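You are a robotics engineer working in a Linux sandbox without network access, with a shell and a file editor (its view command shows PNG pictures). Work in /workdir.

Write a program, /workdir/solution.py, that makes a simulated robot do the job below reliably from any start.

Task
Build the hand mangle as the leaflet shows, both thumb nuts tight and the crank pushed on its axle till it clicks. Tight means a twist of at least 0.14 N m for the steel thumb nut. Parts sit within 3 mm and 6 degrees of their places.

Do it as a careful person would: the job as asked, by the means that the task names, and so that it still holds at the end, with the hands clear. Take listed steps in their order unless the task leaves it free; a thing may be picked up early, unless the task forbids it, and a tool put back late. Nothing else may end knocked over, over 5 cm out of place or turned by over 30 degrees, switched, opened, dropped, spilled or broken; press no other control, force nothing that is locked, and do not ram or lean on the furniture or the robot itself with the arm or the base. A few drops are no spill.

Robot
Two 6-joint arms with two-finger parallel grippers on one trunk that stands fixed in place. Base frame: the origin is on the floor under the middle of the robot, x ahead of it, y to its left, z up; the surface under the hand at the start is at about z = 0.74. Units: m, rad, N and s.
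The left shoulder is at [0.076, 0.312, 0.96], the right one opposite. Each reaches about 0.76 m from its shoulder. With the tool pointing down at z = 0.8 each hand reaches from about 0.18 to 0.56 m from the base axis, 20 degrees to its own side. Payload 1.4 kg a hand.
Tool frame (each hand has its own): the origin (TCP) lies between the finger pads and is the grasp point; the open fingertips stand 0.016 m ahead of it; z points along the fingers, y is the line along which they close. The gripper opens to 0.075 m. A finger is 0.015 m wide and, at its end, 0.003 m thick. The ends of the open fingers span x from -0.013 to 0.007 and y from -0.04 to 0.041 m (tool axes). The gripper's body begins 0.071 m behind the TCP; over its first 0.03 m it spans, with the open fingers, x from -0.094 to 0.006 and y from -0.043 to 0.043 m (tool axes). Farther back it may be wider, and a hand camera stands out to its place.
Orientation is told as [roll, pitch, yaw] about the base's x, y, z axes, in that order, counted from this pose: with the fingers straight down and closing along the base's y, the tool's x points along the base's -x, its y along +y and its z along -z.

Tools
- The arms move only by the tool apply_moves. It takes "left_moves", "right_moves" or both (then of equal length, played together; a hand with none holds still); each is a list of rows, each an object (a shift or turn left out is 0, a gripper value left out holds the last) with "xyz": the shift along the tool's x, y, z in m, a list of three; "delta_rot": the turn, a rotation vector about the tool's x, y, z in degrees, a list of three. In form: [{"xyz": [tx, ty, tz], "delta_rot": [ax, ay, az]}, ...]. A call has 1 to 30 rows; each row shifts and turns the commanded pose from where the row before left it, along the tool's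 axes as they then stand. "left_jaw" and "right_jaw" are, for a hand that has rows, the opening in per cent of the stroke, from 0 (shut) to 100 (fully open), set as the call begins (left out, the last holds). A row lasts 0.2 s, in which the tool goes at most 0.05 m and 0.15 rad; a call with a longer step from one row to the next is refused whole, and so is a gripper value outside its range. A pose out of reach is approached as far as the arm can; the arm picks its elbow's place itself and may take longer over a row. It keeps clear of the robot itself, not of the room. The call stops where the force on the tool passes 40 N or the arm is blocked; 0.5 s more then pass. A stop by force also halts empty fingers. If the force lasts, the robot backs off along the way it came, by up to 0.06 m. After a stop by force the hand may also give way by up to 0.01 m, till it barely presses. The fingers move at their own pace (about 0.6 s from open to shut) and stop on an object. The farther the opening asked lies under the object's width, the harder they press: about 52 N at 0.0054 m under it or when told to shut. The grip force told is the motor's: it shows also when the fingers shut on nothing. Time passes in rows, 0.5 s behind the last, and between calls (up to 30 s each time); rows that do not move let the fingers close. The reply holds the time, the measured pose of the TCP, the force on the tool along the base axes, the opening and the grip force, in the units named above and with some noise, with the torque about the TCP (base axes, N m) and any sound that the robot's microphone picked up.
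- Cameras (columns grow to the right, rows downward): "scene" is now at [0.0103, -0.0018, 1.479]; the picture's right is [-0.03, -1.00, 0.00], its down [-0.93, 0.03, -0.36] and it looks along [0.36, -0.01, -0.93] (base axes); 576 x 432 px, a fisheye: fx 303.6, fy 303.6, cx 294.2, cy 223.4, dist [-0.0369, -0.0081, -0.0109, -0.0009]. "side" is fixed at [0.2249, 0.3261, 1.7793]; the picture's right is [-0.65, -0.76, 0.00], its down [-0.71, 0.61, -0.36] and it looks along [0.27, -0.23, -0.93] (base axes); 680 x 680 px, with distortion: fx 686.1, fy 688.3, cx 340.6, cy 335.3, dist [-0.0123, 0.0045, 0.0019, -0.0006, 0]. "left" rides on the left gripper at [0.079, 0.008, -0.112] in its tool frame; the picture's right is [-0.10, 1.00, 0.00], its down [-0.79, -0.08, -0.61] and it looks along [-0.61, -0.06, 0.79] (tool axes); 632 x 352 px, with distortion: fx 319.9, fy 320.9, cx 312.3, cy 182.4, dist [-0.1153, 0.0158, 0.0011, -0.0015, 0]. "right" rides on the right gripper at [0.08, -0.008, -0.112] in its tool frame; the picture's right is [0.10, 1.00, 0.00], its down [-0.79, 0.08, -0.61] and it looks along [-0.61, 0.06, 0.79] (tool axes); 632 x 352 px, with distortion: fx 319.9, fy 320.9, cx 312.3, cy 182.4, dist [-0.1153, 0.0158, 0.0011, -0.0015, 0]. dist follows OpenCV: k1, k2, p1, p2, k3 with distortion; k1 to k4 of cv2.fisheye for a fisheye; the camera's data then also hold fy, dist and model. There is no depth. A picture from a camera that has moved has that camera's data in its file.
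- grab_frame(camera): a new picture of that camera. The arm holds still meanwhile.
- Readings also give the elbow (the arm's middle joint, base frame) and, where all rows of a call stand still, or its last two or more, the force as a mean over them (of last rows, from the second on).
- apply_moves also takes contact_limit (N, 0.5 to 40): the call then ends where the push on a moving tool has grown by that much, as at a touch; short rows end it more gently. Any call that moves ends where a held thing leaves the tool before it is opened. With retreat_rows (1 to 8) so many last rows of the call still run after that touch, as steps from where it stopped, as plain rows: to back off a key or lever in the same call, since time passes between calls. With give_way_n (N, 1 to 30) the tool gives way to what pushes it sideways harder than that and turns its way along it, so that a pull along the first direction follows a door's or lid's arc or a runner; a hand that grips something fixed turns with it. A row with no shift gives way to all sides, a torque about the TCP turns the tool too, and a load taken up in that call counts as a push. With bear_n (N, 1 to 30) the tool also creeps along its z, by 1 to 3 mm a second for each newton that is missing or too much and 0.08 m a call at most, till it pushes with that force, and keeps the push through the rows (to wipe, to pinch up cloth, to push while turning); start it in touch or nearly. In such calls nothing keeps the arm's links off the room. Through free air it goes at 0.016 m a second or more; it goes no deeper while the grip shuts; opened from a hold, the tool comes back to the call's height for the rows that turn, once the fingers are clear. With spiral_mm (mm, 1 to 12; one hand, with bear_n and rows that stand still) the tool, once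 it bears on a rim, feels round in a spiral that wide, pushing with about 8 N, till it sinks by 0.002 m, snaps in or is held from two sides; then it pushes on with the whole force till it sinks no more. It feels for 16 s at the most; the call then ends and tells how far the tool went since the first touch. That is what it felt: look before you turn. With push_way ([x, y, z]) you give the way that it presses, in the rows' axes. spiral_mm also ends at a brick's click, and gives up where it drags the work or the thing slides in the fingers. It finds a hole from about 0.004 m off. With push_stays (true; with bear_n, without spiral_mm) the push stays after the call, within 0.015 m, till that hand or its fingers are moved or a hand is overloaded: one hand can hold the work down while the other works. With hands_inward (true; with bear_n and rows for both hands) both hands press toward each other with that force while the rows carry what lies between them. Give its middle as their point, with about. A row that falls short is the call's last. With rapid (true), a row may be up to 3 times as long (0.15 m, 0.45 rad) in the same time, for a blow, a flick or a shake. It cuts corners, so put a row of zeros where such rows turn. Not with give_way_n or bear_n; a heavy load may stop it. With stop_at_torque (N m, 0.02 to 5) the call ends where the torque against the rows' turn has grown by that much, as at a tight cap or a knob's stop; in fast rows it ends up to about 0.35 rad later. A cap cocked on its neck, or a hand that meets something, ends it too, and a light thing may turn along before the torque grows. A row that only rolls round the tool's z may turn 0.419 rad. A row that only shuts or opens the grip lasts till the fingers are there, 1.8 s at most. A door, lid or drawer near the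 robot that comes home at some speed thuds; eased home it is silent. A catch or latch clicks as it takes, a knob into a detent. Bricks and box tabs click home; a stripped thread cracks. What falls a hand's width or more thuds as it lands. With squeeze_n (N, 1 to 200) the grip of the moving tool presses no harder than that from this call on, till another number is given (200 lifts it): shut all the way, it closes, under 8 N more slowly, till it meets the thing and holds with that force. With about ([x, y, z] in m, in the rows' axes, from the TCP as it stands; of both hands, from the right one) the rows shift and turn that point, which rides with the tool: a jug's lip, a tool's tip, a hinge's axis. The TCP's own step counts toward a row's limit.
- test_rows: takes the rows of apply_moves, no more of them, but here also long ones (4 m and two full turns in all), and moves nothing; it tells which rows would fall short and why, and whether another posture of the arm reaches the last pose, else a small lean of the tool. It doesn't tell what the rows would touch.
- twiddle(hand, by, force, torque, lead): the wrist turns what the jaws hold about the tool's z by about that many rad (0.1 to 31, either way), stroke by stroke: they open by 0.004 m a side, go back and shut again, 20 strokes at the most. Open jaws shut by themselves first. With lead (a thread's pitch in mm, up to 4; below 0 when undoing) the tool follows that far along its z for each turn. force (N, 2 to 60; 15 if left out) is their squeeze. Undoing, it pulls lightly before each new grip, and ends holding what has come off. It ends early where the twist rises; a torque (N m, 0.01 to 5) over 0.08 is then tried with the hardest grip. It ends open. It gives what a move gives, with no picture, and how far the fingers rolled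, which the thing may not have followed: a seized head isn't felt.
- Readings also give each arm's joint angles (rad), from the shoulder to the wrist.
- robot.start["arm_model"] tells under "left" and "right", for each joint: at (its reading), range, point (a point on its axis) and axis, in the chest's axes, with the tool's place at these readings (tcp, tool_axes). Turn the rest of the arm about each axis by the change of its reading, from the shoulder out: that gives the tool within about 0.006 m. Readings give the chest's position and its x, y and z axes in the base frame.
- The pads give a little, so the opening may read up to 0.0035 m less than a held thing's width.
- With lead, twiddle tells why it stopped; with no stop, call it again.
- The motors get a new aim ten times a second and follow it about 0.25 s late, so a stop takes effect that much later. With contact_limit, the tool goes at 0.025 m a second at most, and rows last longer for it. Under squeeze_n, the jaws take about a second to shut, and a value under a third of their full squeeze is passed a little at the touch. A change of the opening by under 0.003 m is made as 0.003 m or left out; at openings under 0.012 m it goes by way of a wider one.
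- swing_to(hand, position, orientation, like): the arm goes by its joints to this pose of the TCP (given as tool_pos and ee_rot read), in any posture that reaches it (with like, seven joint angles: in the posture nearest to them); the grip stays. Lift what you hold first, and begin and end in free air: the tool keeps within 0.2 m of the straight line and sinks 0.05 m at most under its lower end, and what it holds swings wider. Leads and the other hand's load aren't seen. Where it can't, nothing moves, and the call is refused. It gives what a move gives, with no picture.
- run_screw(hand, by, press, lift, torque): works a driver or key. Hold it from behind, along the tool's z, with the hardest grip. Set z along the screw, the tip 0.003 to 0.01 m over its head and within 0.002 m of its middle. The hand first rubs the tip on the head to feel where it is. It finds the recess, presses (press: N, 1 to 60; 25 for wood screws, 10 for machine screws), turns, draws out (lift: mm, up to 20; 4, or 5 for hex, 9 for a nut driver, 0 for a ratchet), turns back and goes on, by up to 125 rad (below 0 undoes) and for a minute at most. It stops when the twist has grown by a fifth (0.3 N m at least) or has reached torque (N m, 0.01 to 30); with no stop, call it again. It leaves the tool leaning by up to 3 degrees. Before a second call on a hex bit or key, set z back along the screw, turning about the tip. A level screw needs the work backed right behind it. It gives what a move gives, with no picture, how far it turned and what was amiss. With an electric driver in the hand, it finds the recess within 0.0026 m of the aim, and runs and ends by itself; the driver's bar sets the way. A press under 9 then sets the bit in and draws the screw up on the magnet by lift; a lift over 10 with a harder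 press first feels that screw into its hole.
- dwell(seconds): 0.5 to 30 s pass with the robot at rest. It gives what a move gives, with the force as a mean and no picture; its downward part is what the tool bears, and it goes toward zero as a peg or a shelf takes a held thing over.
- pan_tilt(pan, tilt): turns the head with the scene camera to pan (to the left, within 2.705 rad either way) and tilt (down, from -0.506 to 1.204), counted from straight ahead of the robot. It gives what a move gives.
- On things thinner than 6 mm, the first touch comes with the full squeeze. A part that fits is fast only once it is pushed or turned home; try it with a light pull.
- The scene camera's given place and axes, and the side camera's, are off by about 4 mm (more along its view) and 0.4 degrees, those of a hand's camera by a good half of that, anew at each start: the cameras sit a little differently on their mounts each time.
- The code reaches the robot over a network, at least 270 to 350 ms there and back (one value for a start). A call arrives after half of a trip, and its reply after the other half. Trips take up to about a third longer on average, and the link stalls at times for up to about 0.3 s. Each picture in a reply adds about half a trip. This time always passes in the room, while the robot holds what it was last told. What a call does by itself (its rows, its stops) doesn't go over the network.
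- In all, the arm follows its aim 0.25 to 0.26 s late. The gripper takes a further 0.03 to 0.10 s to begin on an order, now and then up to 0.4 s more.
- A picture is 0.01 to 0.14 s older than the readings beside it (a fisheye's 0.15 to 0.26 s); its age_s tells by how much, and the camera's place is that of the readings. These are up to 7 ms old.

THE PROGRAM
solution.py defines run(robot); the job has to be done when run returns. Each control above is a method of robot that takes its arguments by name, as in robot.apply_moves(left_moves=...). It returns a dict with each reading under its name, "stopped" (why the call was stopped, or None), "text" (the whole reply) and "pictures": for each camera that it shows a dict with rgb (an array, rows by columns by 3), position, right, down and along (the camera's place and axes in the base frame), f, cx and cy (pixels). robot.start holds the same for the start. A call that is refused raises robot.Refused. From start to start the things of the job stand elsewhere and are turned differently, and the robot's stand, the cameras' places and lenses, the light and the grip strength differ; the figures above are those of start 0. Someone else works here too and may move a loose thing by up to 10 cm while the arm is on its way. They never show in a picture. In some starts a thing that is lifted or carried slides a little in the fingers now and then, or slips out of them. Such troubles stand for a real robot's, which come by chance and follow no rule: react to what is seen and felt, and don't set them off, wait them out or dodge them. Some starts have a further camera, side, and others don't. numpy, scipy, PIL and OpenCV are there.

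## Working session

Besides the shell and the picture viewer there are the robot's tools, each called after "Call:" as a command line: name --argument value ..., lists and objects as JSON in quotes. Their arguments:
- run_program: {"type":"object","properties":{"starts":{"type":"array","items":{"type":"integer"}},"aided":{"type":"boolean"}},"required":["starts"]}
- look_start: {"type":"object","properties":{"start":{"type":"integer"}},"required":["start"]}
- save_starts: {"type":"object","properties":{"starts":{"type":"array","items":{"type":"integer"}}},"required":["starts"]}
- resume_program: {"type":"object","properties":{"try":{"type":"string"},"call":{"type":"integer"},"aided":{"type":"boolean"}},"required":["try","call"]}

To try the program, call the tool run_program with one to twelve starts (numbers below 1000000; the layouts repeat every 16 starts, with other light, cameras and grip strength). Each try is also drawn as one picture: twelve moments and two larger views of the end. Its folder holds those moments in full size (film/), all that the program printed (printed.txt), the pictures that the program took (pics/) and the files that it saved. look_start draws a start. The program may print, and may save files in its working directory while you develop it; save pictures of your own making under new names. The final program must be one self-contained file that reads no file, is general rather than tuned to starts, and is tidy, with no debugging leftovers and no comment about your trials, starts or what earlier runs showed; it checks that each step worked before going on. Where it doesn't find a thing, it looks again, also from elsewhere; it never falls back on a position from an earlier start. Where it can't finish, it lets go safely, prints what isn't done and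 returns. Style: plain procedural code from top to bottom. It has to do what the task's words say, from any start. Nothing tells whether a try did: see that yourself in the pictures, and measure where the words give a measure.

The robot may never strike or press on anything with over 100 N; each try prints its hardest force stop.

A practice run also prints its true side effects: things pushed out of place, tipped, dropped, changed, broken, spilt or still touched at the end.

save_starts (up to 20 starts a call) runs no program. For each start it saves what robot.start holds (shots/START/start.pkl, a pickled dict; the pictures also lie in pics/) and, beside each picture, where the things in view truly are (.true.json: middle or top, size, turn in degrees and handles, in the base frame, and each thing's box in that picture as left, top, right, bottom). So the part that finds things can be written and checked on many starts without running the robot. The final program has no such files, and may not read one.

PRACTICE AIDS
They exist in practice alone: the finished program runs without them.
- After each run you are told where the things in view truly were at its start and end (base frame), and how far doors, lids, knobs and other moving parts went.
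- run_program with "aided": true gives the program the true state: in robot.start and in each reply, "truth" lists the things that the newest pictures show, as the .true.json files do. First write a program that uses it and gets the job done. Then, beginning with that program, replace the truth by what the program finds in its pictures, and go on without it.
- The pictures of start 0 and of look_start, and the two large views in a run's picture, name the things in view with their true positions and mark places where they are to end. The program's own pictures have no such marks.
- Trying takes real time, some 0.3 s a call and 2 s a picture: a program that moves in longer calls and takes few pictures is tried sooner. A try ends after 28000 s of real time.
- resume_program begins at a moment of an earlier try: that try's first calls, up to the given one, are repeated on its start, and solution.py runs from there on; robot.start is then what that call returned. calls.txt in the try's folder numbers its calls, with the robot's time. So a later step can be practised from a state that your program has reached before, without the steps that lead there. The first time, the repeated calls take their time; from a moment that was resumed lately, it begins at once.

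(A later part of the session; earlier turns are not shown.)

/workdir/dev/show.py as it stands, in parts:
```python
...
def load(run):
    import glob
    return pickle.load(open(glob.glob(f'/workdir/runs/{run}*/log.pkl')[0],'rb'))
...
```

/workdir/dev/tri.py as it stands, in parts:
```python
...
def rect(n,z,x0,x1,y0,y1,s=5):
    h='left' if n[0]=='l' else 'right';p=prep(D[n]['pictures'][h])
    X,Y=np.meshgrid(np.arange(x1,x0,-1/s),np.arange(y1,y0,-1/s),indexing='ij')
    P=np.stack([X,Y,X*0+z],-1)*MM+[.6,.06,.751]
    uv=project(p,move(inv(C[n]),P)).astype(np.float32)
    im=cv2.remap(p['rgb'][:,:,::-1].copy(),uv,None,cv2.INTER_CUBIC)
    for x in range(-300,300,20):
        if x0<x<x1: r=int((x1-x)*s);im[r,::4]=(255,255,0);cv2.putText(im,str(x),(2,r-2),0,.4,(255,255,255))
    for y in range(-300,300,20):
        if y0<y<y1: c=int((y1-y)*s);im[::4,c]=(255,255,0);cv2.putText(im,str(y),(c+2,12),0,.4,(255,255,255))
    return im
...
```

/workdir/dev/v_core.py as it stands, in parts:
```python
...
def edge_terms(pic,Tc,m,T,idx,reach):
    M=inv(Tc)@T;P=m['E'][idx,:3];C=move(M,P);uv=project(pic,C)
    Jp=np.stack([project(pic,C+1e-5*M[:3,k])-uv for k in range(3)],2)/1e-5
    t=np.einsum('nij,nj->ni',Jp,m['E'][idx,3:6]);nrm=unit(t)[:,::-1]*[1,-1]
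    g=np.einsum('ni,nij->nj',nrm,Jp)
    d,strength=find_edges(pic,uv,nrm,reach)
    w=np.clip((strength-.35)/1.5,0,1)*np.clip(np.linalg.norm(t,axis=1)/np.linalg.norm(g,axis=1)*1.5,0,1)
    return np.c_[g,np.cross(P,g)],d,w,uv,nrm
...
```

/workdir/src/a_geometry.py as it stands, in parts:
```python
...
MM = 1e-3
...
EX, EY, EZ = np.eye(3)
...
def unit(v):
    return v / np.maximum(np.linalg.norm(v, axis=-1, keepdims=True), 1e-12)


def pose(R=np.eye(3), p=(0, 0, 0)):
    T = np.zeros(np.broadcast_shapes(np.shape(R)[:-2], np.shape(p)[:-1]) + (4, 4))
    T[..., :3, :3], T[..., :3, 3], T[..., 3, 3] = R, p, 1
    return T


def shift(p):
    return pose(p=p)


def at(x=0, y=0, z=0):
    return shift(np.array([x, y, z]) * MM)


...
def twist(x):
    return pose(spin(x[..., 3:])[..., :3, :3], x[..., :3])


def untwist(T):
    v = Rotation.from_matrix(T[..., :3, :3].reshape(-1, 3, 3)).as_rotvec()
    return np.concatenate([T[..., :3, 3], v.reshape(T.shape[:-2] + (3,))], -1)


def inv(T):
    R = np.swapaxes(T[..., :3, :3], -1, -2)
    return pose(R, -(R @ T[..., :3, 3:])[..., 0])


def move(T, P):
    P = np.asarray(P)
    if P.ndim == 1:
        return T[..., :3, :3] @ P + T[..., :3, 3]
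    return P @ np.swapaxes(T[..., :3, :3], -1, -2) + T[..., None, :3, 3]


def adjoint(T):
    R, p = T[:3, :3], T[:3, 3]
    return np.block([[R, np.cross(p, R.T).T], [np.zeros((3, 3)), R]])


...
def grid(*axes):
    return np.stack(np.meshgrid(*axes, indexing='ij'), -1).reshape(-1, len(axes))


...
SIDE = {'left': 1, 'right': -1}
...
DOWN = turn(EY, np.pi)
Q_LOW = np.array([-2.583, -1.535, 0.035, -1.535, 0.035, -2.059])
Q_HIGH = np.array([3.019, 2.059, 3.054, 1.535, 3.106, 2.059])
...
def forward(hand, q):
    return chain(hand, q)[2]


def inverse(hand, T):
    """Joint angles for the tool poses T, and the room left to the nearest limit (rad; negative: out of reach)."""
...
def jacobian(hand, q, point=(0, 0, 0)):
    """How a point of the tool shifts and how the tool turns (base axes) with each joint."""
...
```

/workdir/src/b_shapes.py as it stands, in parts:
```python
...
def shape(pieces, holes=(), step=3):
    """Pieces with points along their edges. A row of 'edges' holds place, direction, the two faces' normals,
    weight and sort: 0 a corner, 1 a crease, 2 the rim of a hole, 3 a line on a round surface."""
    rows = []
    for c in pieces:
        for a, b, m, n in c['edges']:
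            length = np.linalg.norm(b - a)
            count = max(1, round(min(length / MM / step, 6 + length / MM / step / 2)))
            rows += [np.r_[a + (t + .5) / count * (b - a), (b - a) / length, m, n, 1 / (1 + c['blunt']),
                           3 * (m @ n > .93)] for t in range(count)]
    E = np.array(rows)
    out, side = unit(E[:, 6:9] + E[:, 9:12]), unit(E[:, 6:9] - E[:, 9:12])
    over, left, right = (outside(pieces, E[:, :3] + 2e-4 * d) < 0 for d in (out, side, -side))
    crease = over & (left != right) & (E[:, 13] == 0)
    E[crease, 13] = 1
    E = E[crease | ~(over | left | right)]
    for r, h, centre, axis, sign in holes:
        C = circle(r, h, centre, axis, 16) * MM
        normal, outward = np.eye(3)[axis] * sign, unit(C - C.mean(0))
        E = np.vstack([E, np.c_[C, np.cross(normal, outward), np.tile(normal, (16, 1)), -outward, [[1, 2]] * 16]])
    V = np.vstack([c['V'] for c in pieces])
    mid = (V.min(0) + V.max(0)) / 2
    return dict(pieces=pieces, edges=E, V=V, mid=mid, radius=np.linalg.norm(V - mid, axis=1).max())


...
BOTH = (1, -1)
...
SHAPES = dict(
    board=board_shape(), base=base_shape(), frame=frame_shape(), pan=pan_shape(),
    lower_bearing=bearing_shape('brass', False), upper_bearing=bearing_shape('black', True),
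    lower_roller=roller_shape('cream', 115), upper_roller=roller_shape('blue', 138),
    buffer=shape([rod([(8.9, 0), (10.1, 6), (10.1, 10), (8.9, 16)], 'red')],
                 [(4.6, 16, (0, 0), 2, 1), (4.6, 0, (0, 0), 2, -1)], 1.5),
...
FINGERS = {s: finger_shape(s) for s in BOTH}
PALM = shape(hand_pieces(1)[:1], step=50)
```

```bash
cd /workdir; python - <<'E'
s=open('/workdir/src/b_shapes.py').read()
s=s.replace("""    weight and sort: 0 a corner, 1 a crease, 2 the rim of a hole, 3 a line on a round surface.""","""    weight, sort (0 a corner, 1 a crease, 2 the rim of a hole, 3 a line on a round surface) and spacing.""")
s=s.replace("3 * (m @ n > .93)] for t","3 * (m @ n > .93), length / count] for t")
s=s.replace("""        E = np.vstack([E, np.c_[C, np.cross(normal, outward), np.tile(normal, (16, 1)), -outward, [[1, 2]] * 16]])""","""        E = np.vstack([E, np.c_[C, np.cross(normal, outward), [normal] * 16, -outward, [[1, 2, r * MM * .4]] * 16]])""")
open('/workdir/src/b_shapes.py','w').write(s)
E
cat > src/c_belief.py <<'E'
# ---------------------------------------------------------------- what is known: one Kalman filter
# Its state holds where the robot stands, how each arm and camera differs from its readings, and where each
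# thing lies. A thing's pose is given on the board or, while it is held, in the tool.

KINDS = dict(base='base', pan='pan', frame_1='frame', frame_2='frame', lower_bearing_1='lower_bearing',
             lower_bearing_2='lower_bearing', lower_roller='lower_roller', upper_roller='upper_roller',
             upper_bearing_1='upper_bearing', upper_bearing_2='upper_bearing', buffer_1='buffer', buffer_2='buffer',
             bar='bar', nut_1='nut', nut_2='nut', apron='apron', crank='crank')
ARM_TERMS = dict(zero=([0] * 6, [15, 25, 25, 45, 45, 45]), flex=([0, -12, -5, -35, -80, 0], [1, 15, 15, 30, 60, 40]),
                 play=([-2, -1, 0, 0, -1, -.5], [1.5] * 6), mount=([0] * 6, [9, 5, 5, 6, 12, 2]),
                 eye=([0] * 6, [2, 2, 2.5, 4, 4, 4]), drift=([0] * 6, [.8, .8, .8, 2.5, 2.5, 2.5]))
SLOT = {key: np.arange(6) + 6 * i for i, key in
        enumerate(['stand', 'head', *itertools.product(SIDE, ARM_TERMS), *KINDS])}
WEIGHT_AT = np.array([-40, 0, -100]) * MM
world = {}
things = {}
arms = {}


def begin(start):
    """Sets up the filter from the first readings."""
    n = 6 * len(SLOT)
    world.update(X=np.zeros(n), P=np.eye(n) * 1e-6, stand=at(-550, 0, -751), table=at(), maps=None)
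    things.clear()
    for hand in SIDE:
        tool = read_tool(start, hand)
        q = inverse(hand, tool)[0]
        arms[hand] = dict(q=q, aim=q, seen_at=q, opening=start[hand + '_opening'], sag=SAG.copy(), parked=False,
                          eye=inv(tool) @ read_camera(start['pictures'][hand]))
        for term, (mean, spread) in ARM_TERMS.items():
            forget((hand, term), np.array(spread) * 1e-3)
            world['X'][SLOT[hand, term]] = np.array(mean) * 1e-3


def read_tool(reply, hand):
    return pose(Rotation.from_euler('xyz', reply[hand + '_ee_rot']).as_matrix(), reply[hand + '_tool_pos']) @ DOWN


def read_camera(picture):
    u, _, v = np.linalg.svd(np.array([picture['right'], picture['down'], picture['along']], float).T)
    return pose(u @ v, picture['position'])


def spread(mm, mrad):
    return np.r_[np.ones(3) * mm, np.ones(3) * mrad] * 1e-3


def forget(key, sigma):
    i = SLOT[key]
    world['X'][i] = world['P'][i] = world['P'][:, i] = 0
    world['P'][i, i] = np.square(sigma)


def loosen(key, sigma):
    world['P'][SLOT[key], SLOT[key]] += np.square(sigma)


def put(name, T, sigma, hand=None, **notes):
    """Takes a thing to be at T; sigma is along the axes of the board, or of the hand that holds it."""
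    things[name] = dict(things.get(name, dict(seated=False)), T=T, hand=hand, **notes)
    forget(name, sigma)
    R = adjoint(pose(T[:3, :3].T))
    block = np.ix_(SLOT[name], SLOT[name])
    world['P'][block] = R @ world['P'][block] @ R.T
    world['maps'] = None


def stand(X=None):
    """The robot's base frame on the board."""
    return twist((world['X'] if X is None else X)[..., SLOT['stand']]) @ world['stand']


def arm_frame(hand, X):
    shoulder = at(60, 300 * SIDE[hand], 960)
    return stand(X) @ shoulder @ twist(X[..., SLOT[hand, 'mount']]) @ inv(shoulder)


def joint_error(hand, q, lag, X):
    lever = jacobian(hand, q, WEIGHT_AT)[..., 2, :]
    return X[..., SLOT[hand, 'zero']] + X[..., SLOT[hand, 'flex']] * lever + X[..., SLOT[hand, 'play']] * np.tanh(lag / .003)


def tool(hand, q=None, X=None):
    """Where the tool truly is when the joints read q."""
    X, arm = world['X'] if X is None else X, arms[hand]
    q = arm['q'] if q is None else q
    true = q + joint_error(hand, q, arm['aim'] - arm['q'], X)
    return arm_frame(hand, X) @ forward(hand, true) @ twist(X[..., SLOT[hand, 'drift']])


def joints(hand, T, exact=True):
    """The joint readings that bring the tool to T, and the room left to the joints' limits."""
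    X, arm = world['X'], arms[hand]
    true, room = inverse(hand, inv(arm_frame(hand, X)) @ T @ inv(twist(X[SLOT[hand, 'drift']])))
    q = true - joint_error(hand, arm['q'], arm['aim'] - arm['q'], X)
    if exact:
        q = true - joint_error(hand, q, arm['aim'] - arm['q'], X)
    return q, np.minimum(np.minimum(q - Q_LOW, Q_HIGH - q).min(-1), room + .05)


def own_pose(name, X=None):
    return things[name]['T'] @ twist((world['X'] if X is None else X)[SLOT[name]])


def where(name):
    hand = things[name]['hand']
    return tool(hand) @ own_pose(name) if hand else own_pose(name)


def held(hand):
    return next((name for name, thing in things.items() if thing['hand'] == hand), None)


def shape_of(name):
    return SHAPES[KINDS[name]]


def middle(name):
    return move(where(name), shape_of(name)['mid'])


E
cat > src/d_seeing.py <<'E'
# ---------------------------------------------------------------- fitting shapes to a picture's edges

def project(pic, P):
    """Points in the camera's frame to pixels."""
    z = np.maximum(P[..., 2], 1e-3)
    x, y, d = P[..., 0] / z, P[..., 1] / z, pic['dist']
    r2 = x * x + y * y
    if pic['model'] == 'fisheye':
        r = np.sqrt(r2) + 1e-9
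        t = np.arctan(r)
        s = t * np.polyval([d[3], d[2], d[1], d[0], 1], t * t) / r
        u, v = x * s, y * s
    else:
        r2 = np.minimum(r2, 2.5)
        s = 1 + r2 * (d[0] + r2 * (d[1] + r2 * d[4]))
        u, v = x * s + 2 * d[2] * x * y + d[3] * (r2 + 2 * x * x), y * s + d[2] * (r2 + 2 * y * y) + 2 * d[3] * x * y
    return np.stack([pic['f'] * u + pic['cx'], pic['fy'] * v + pic['cy']], -1)


def in_picture(pic, P, border=3):
    uv, size = project(pic, P), np.array(pic['rgb'].shape[1::-1])
    return (P[..., 2] > .02) & ((uv > border) & (uv < size - 1 - border)).all(-1)


def sample(image, uv):
    flat = uv.reshape(-1, 2).astype(np.float32)
    padded = np.vstack([flat, np.zeros((1000 - len(flat) % 1000, 2), np.float32)]).reshape(-1, 1000, 2)
    values = cv2.remap(image, padded, None, cv2.INTER_LINEAR, borderMode=cv2.BORDER_REPLICATE)
    return values.reshape(padded.size // 2, -1)[:len(flat)].reshape(*uv.shape[:-1], *image.shape[2:])


def camera(pic, X=None):
    X, hand = world['X'] if X is None else X, pic['hand']
    if hand:
        return tool(hand, pic['q'], X) @ arms[hand]['eye'] @ twist(X[..., SLOT[hand, 'eye']])
    return stand(X) @ pic['read'] @ twist(X[..., SLOT['head']])


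def bodies(pic, X=None):
    """All that a picture may show: name -> (shape, pose in the camera's frame)."""
    X, hand = world['X'] if X is None else X, pic['hand']
    view = inv(camera(pic, X))
    out = {'board': (SHAPES['board'], view)}
    if hand:
        grip = inv(arms[hand]['eye'] @ twist(X[SLOT[hand, 'eye']]))
        out['palm'] = (PALM, grip)
        out.update({f'finger{s}': (FINGERS[s], grip @ shift(EY * s * pic['opening'] / 2)) for s in BOTH})
    for name, thing in things.items():
        if thing['hand'] in (None, hand):
            out[name] = (shape_of(name), (grip if thing['hand'] else view) @ own_pose(name, X))
    return out


def hidden(P, posed):
    """Which points (camera's frame) lie behind one of the posed shapes."""
    distance = np.linalg.norm(P, axis=1)
    rays, out = P / distance[:, None], np.zeros(len(P), bool)
    for body, M in posed:
        for c in body['pieces']:
            mid = move(M, c['mid'])
            near = np.flatnonzero(~out & (mid @ mid - (rays @ mid) ** 2 < c['radius'] ** 2))
            if len(near):
                normals = c['planes'][:, :3] @ M[:3, :3].T
                slope = rays[near] @ normals.T
                t = (normals @ M[:3, 3] - c['planes'][:, 3] - 8e-5) / np.where(np.abs(slope) < 1e-9, 1e-9, slope)
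                enter, leave = np.where(slope < 0, t, 0).max(1), np.where(slope >= 0, t, 9).min(1)
                out[near[enter < np.minimum(leave, distance[near])]] = True
    return out


def facing_edges(body, eye):
    """The edge points that face an eye (shape's frame)."""
    E = body['edges']
    ray = unit(eye - E[:, :3])
    a, b = (ray * E[:, 6:9]).sum(1), (ray * E[:, 9:12]).sum(1)
    low, high = np.minimum(a, b), np.maximum(a, b)
    return np.flatnonzero(np.choose(E[:, 13].astype(int), [(high > 0) & ((low < 0) | (low > .08)), low > 0, a > .2, a * b < 0]))


def visible_edges(pic, posed, names):
    found = {}
    for name in names:
        body, M = posed[name]
        i = facing_edges(body, inv(M)[:3, 3])
        C = move(M, body['edges'][i, :3])
        inside = in_picture(pic, C)
        found[name] = i[inside], C[inside]
    covered = hidden(np.vstack([C for i, C in found.values()]), posed.values())
    parts = np.split(covered, np.cumsum([len(i) for i, C in found.values()]))
    return {name: i[~part] for (name, (i, C)), part in zip(found.items(), parts) if (~part).sum() > 5}


def edge_geometry(pic, body, M, i):
    """For edge points: pixel, normal in the picture, how a twist of the shape moves them along it, and weight."""
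    E = body['edges'][i]
    C = move(M, E[:, :3])
    uv = project(pic, C)
    D = np.stack([project(pic, C + 1e-5 * M[:3, k]) - uv for k in range(3)], 2) / 1e-5
    tangent = np.einsum('nij,nj->ni', D, E[:, 3:6])
    normal = unit(tangent)[:, ::-1] * [1, -1]
    g = np.einsum('ni,nij->nj', normal, D)
    return uv, normal, np.c_[g, np.cross(E[:, :3], g)], E[:, 12] * np.minimum(np.linalg.norm(tangent, axis=1) * E[:, 14] / 3, 1)


def find_edges(pic, uv, normal, reach):
    """The offset along the normal to the likeliest edge within reach pixels, and how sure it is."""
    s = np.arange(-reach - 1.5, reach + 1.6, .5)
    across = np.array([-1.2, 0, 1.2])[:, None] * (normal[:, ::-1] * [1, -1])[:, None, None]
    line = sample(pic['image'], uv[:, None, None] + s[:, None, None] * normal[:, None, None] + across).mean(2)
    step = np.linalg.norm(line[:, 3:] - line[:, :-3], axis=2)
    contrast = step / np.sqrt((line[:, 3:] + line[:, :-3]).mean(2) / 2 + 20)
    s = (s[3:] + s[:-3]) / 2
    peak = (step[:, 1:-1] >= step[:, :-2]) & (step[:, 1:-1] > step[:, 2:])
    score = peak * np.sqrt(contrast[:, 1:-1]) * np.exp(-(s[1:-1] / reach) ** 2)
    rows, k = np.arange(len(uv)), score.argmax(1) + 1
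    sure = np.clip((contrast[rows, k] - .35) / 1.5, 0, 1) * peak.any(1)
    # an edge's true place shows in the light itself, not in the picture's gamma-coded values
    light = (line + 8) ** 2
    step = np.linalg.norm(light[:, 3:] - light[:, :-3], axis=2)
    near = (k[:, None] + [-1, 0, 1]).clip(1, len(s) - 2)
    k = near[rows, step[rows[:, None], near].argmax(1)]
    a, b, c = step[rows, k - 1], step[rows, k], step[rows, k + 1]
    return s[k] + (.25 * (a - c) / np.minimum(a - 2 * b + c, -1e-6)).clip(-.5, .5), sure


def edge_terms(pic, body, M, i, reach):
    uv, normal, J, weight = edge_geometry(pic, body, M, i)
    return (J, *find_edges(pic, uv, normal, reach), weight)


def edge_evidence(terms, x, reach):
    """Robust normal equations of edge terms at the twist x, and the share of the edges that is matched."""
    J, offset, sure, weight = terms
    miss = offset - J @ x
    w = sure * weight / (1 + (miss * 4 / reach) ** 2) ** 2 / (reach / 2) ** 2
    return J.T @ (J * w[:, None]), J.T @ (w * offset), weight @ ((sure > .12) * np.exp(-(miss / .8) ** 2)) / weight.sum()


def fit_one(pic, body, M, sigma, others, reaches=(4, 3, 2, 1.5)):
    """Fits one shape from the guess M, which has the covariance sigma in its own frame."""
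    guess, prior, match = M, np.linalg.inv(sigma), 0
    for k, reach in enumerate(reaches):
        if k % 2 == 0:
            seen = visible_edges(pic, {**others, 'it': (body, M)}, ['it'])
        if not seen:
            return M, 0
        terms, x, off = edge_terms(pic, body, M, seen['it'], reach), np.zeros(6), untwist(inv(guess) @ M)
        for _ in range(3):
            H, b, match = edge_evidence(terms, x, reach)
            x = np.linalg.solve(H + prior, b - prior @ off)
        M = M @ twist(x)
    return M, match


def camera_slopes(pic, X):
    """How the camera's own twist depends on the state: on the board, and on the hand."""
    hand = pic['hand']
    used = np.concatenate([SLOT['stand']] + ([SLOT[hand, term] for term in ARM_TERMS] if hand else [SLOT['head']]))
    on_board, on_hand = np.zeros((2, 6, len(X)))
    on_board[:, used] = untwist(inv(camera(pic, X)) @ camera(pic, X + np.eye(len(X))[used] * 1e-6)).T / 1e-6
    if hand:
        on_hand[:, SLOT[hand, 'eye']] = np.eye(6)
    return on_board, on_hand


def fit_all(pic, X, names, reaches):
    """One iterated update of the filter, begun at X. Returns state, information and (match, amount) per thing."""
    prior = np.linalg.inv(world['P'])
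    on_board, on_hand = camera_slopes(pic, X)
    H, matches = prior, {}
    for k, reach in enumerate(reaches):
        posed, blocks = bodies(pic, X), {}
        if k % 2 == 0:
            seen = visible_edges(pic, posed, names)
        for name, i in seen.items():
            body, M = posed[name]
            carried = name.startswith('finger') or name in things and things[name]['hand']
            A = -adjoint(inv(M)) @ (on_hand if carried else on_board)
            if name in things:
                A[:, SLOT[name]] += np.eye(6)
            # no shape is exact, so no picture pins it down better than this
            slack = .6 if name.startswith('finger') else .15
            blocks[name] = edge_terms(pic, body, M, i, reach), A, np.diag(spread(slack, slack / body['radius']) ** 2)
        dx = np.zeros(len(X))
        for _ in range(3):
            H, g = prior.copy(), prior @ (world['X'] - X)
            for name, (terms, A, noise) in blocks.items():
                h, b, match = edge_evidence(terms, A @ dx, reach)
                soften = np.linalg.inv(np.eye(6) + h @ noise)
                H += A.T @ soften @ h @ A
                g += A.T @ soften @ b
                matches[name] = match, terms[3].sum()
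            dx = np.linalg.solve(H, g)
        X = X + dx
    return X, H, matches


def edge_maps(pic):
    """For eight directions: how near each pixel is to an edge that runs that way."""
    if 'maps' not in pic:
        smooth = cv2.GaussianBlur(pic['image'], (0, 0), .8)
        gx, gy = cv2.Sobel(smooth, -1, 1, 0) / 5.3, cv2.Sobel(smooth, -1, 0, 1) / 5.3
        xx, xy, yy = (gx * gx).sum(2), (gx * gy).sum(2), (gy * gy).sum(2)
        strength = np.clip((np.sqrt((xx + yy) / (smooth.mean(2) + 20)) - .3) / 1.2, 0, 1)
        angle = .5 * np.arctan2(2 * xy, xx - yy)
        pic['maps'] = np.stack([strength * np.cos(angle - k * np.pi / 8) ** 8 for k in range(8)]).astype(np.float32)
    return pic['maps']


def widened(maps, size):
    wide = np.stack([cv2.GaussianBlur(cv2.dilate(m, np.ones((size, size))), (0, 0), size * .3) for m in maps])
    return wide - .7 * wide.mean(0)


def direction_bins(normal):
    return np.round(np.arctan2(normal[..., 1], normal[..., 0]) / np.pi * 8).astype(int) % 8


def peaks(score, places, apart, count):
    """The indices of the best scores whose places lie apart."""
    score, best = score.astype(float), []
    while len(best) < count and score.max() > -np.inf:
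        best.append(score.argmax())
        score[(np.abs(places - places[best[-1]]) <= apart).all(1)] = -np.inf
    return best


def best_views(pic, names, trials, count):
    """Of trial poses of the camera relative to its supposed pose, the indices in order of their edges' support."""
    posed = bodies(pic)
    seen = visible_edges(pic, posed, names)
    if not seen:
        return np.zeros(len(trials))
    C = np.vstack([move(posed[n][1], posed[n][0]['edges'][i, :3]) for n, i in seen.items()])
    geometry = [edge_geometry(pic, *posed[n], i) for n, i in seen.items()]
    normal, weight = (np.concatenate([g[k] for g in geometry]) for k in (1, 3))
    some = np.searchsorted(np.cumsum(weight), np.linspace(0, weight.sum(), count + 2)[1:-1])
    C, bins = C[some], direction_bins(normal[some])
    maps = np.pad(widened(edge_maps(pic), 5), ((0, 0), (1, 1), (1, 1)))
    score = []
    for batch in np.array_split(inv(trials), len(trials) // 400 + 1):
        u, v = np.moveaxis(project(pic, move(batch, C)).round().astype(int) + 1, -1, 0)
        score.append(maps[bins, v.clip(0, maps.shape[1] - 1), u.clip(0, maps.shape[2] - 1)].mean(1))
    return np.concatenate(score)


def fixed_match(matches):
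    """How well, and on how many edges, what lies on the board agrees with a picture."""
    rows = [m for name, m in matches.items() if name == 'board' or name in things and not things[name]['hand']]
    amount = sum(n for m, n in rows)
    return sum(m * n for m, n in rows) / (amount + 10), amount


def update(pic, trials=None, apart=0):
    """Updates the filter with a picture; with trials (twists of the camera) it first searches among these."""
    names = [name for name in bodies(pic) if name != 'palm' and name not in pic['ignore']]
    starts, reaches = [world['X']], (5, 4, 3, 2, 1.5, 1.5)
    if trials is not None:
        fixed = [name for name in names if name == 'board' or name in things and not things[name]['hand']]
        A, P = camera_slopes(pic, world['X'])[0], world['P']
        gain = P @ A.T @ np.linalg.inv(A @ P @ A.T + np.diag(spread(2, 2) ** 2))
        best = peaks(best_views(pic, fixed, twist(trials), 350), trials, apart, 3)
        starts, reaches = [world['X'] + gain @ trials[i] for i in best], (8, 6) + reaches
    X, H, matches = max((fit_all(pic, X, names, reaches) for X in starts), key=lambda fit: fixed_match(fit[2]))
    wrong = [name for name, (match, amount) in matches.items() if match < .25 and name in things]
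    if wrong:
        X, H, rest = fit_all(pic, X, [name for name in names if name not in wrong], (2, 1.5))
        matches.update(rest)
    return X, np.linalg.inv(H), matches


def take_picture(robot, name):
    pic = dict(robot.grab_frame(camera=name)['pictures'][name], hand=name if name in SIDE else None, ignore=[])
    pic.update(image=pic['rgb'].astype(np.float32), read=read_camera(pic), matches={})
    if pic['hand']:
        arm = arms[name]
        q = inverse(name, pic['read'] @ inv(arm['eye']))[0]
        pic.update(q=q, opening=arm['opening'])
        # the arm's unexplained error fades into a new one as the arm moves
        kept, i = np.exp(-np.linalg.norm(q - arm['seen_at']) / .6 - .03), SLOT[name, 'drift']
        world['X'][i] *= kept
        world['P'][i] *= kept
        world['P'][:, i] *= kept
        loosen((name, 'drift'), np.array(ARM_TERMS['drift'][1]) * 1e-3 * np.sqrt(1 - kept ** 2))
        arm['seen_at'] = q
    loosen('stand', np.array([.1, .1, 0, 0, 0, .3]) * 1e-3)
    return pic


def digest(pic):
    """Learns from a picture, searching more widely if it does not show what was expected."""
    A = camera_slopes(pic, world['X'])[0]
    doubt = np.sqrt(np.diag(A @ world['P'] @ A.T))
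    span = np.arange(-.135, .14, .01)
    swings = grid([0], [0], [0], span, span, np.arange(-.09, .1, .03)), np.r_[1, 1, 1, .025, .025, .07]
    X, P, matches = update(pic, *swings) if doubt[3:].max() > .012 else update(pic)
    match, amount = fixed_match(matches)
    if match < .35 and amount > 60:
        calm = world['P'].copy()
        loosen('stand', np.array([15, 15, 0, 0, 0, 30]) * 1e-3)
        wider = update(pic, *board_trials(pic, .03, .03, .06, .003))
        if fixed_match(wider[2])[0] > match + .15:
            X, P, matches = wider
        world['P'] = calm
    pic['matches'] = matches
    pic['sound'] = fixed_match(matches)[0] > .3
    if pic['sound'] or amount <= 60:
        world.update(X=X, P=(P + P.T) / 2, maps=None)
    return pic


def board_trials(pic, dx, dy, yaw, step):
    """Twists of the camera that would come from the board lying elsewhere on the table."""
    ways = grid(np.arange(-dx, dx + step / 2, step), np.arange(-dy, dy + step / 2, step), [0], [0], [0],
                np.arange(-yaw, yaw + .01, .02))
    T = camera(pic)
    return untwist(inv(T) @ twist(ways) @ T), np.r_[np.ones(3) * 4 * step, 1, 1, 1]


def look(robot, name):
    return digest(take_picture(robot, name))


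E
python - <<'E'
import pickle,numpy as np
exec(open('/workdir/src/a_geometry.py').read());exec(open('/workdir/src/b_shapes.py').read());exec(open('/workdir/src/c_belief.py').read())
np.set_printoptions(precision=1,suppress=True,linewidth=200)
for s in range(6):
    d=pickle.load(open(f'/workdir/shots/{s}/start.pkl','rb'))
    print([untwist(inv(read_tool(d,h))@read_camera(d['pictures'][h]))*1e3 for h in SIDE],d['pictures']['left']['f'])
print({k:v for k,v in d['pictures']['left'].items() if k!='rgb'})
import sys;sys.path.insert(0,'/workdir/dev');import geo,inspect;print(inspect.getsource(geo)[:1500])
E
```

```text
[array([  78.2,    7.3, -112.1, -495.2, -547.5, 1600. ]), array([  78.6,   -7.8, -112.3, -533.6, -484.1, 1414. ])] 319.9
[array([  79.5,    8.8, -111.8, -492.3, -547.5, 1604.7]), array([  80.2,   -7.3, -112.1, -530.1, -484.4, 1417.1])] 319.9
[array([  81.1,    8.1, -111.3, -495.3, -547.1, 1603.8]), array([  80.3,   -7.6, -112.3, -531.4, -483.2, 1417.5])] 319.9
[array([  78.2,    7.2, -111.7, -498.7, -546.7, 1601. ]), array([  78.5,   -7.6, -112.5, -535.8, -484.3, 1414.4])] 319.9
[array([  80.2,    9.2, -111.7, -496.3, -548.3, 1598.9]), array([  80.2,   -6.9, -112.3, -532.7, -486.2, 1412.3])] 319.9
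[array([  80.8,    7.1, -111.7, -496.9, -547.1, 1601.5]), array([  79.8,   -8.7, -112.6, -534.2, -481.2, 1416.4])] 319.9
{'position': array([0.2, 0.5, 1.1]), 'right': array([0.1, 1. , 0. ]), 'down': array([ 0.8, -0.1,  0.6]), 'along': array([ 0.6, -0. , -0.8]), 'f': 319.9, 'cx': 312.3, 'cy': 182.4, 'fy': 320.9, 'dist': array([-0.1,  0. ,  0. , -0. ,  0. ]), 'model': 'radial', 'age_s': 0.024}
import numpy as np, cv2, json, pickle
from scipy.spatial.transform import Rotation as Rot
def loadpic(path):
    p=json.load(open(path.replace('.png','.json')))
    p={k:(np.array(v) if isinstance(v,list) else v) for k,v in p.items()}
    p['rgb']=cv2.imread(path)[:,:,::-1].copy()
    return p
def camR(p):
    M=np.array([p['right'],p['down'],p['along']],float).T
    u,s,vt=np.linalg.svd(M); return u@vt
def ray(p,uv):
    K=np.array([[p['f'],0,p['cx']],[0,p['fy'],p['cy']],[0,0,1.]])
    uv=np.array(uv,float).reshape(-1,1,2)
    n=(cv2.fisheye.undistortPoints(uv,K,np.array(p['dist'],float)) if p['model']=='fisheye' else cv2.undistortPoints(uv,K,np.array(p['dist'],float))).reshape(-1,2)
    d=np.c_[n,np.ones(len(n))]@camR(p).T
    return d/np.linalg.norm(d,axis=1)[:,None]
def onz(p,uv,z):
    d=ray(p,uv); o=np.array(p['position'])
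    return o+d*((z-o[2])/d[:,2])[:,None]
```

```bash
cd /workdir; ls -la . src dev
```

```text
.:
total 52
drwxr-xr-x  9 agent agent 4096 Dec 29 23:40 .
drwxr-xr-x 22 root  root  4096 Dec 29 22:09 ..
drwxr-xr-x  2 agent agent 4096 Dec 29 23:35 dev
drwxr-xr-x  2 agent agent 4096 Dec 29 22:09 pics
drwxr-xr-x 11 agent agent 4096 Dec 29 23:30 runs
drwxr-xr-x 18 agent agent 4096 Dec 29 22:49 shots
-rw-r--r--  1 agent agent 5784 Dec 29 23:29 solution.py
drwxr-xr-x  2 agent agent 4096 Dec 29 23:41 src
drwxr-xr-x  3 agent agent 4096 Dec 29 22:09 start0
drwxr-xr-x  2 agent agent 4096 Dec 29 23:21 v

dev:
total 148
drwxr-xr-x 2 agent agent  4096 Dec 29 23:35 .
drwxr-xr-x 9 agent agent  4096 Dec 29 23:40 ..
-rw-r--r-- 1 agent agent  2109 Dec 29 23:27 arm1.py
-rw-r--r-- 1 agent agent   322 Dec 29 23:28 arm2.py
-rw-r--r-- 1 agent agent   810 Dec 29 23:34 arm3.py
-rw-r--r-- 1 agent agent   700 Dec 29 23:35 arm4.py
-rw-r--r-- 1 agent agent 16295 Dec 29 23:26 ba.pkl
-rw-r--r-- 1 agent agent  1098 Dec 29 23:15 ba0.py
-rw-r--r-- 1 agent agent  4305 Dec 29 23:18 ba1.py
-rw-r--r-- 1 agent agent 13193 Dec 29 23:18 ba_init.pkl
-rw-r--r-- 1 agent agent  1684 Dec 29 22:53 e1.py
-rw-r--r-- 1 agent agent  1063 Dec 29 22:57 e2.py
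-rw-r--r-- 1 agent agent  2892 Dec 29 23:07 e3.py
-rw-r--r-- 1 agent agent  1473 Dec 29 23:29 e4.py
-rw-r--r-- 1 agent agent  2617 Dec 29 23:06 exp_lib.py
-rw-r--r-- 1 agent agent   274 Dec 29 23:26 fixed.py
-rw-r--r-- 1 agent agent   882 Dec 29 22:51 geo.py
-rw-r--r-- 1 agent agent  1694 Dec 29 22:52 kin.py
-rw-r--r-- 1 agent agent   791 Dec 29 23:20 ov.py
-rw-r--r-- 1 agent agent  1745 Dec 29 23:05 parts.py
-rw-r--r-- 1 agent agent  6282 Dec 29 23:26 pparts.py
-rw-r--r-- 1 agent agent   716 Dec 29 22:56 show.py
-rw-r--r-- 1 agent agent   576 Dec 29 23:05 t1.py
-rw-r--r-- 1 agent agent  1540 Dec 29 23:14 t2.py
-rw-r--r-- 1 agent agent   749 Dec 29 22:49 tools_truth.py
-rw-r--r-- 1 agent agent   886 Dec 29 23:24 tri.py
-rw-r--r-- 1 agent agent  9777 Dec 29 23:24 v_core.py

src:
total 52
drwxr-xr-x 2 agent agent  4096 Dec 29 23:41 .
drwxr-xr-x 9 agent agent  4096 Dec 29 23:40 ..
-rw-r--r-- 1 agent agent  4724 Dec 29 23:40 a_geometry.py
-rw-r--r-- 1 agent agent  8315 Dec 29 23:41 b_shapes.py
-rw-r--r-- 1 agent agent  4766 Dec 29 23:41 c_belief.py
-rw-r--r-- 1 agent agent 15217 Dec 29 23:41 d_seeing.py
```

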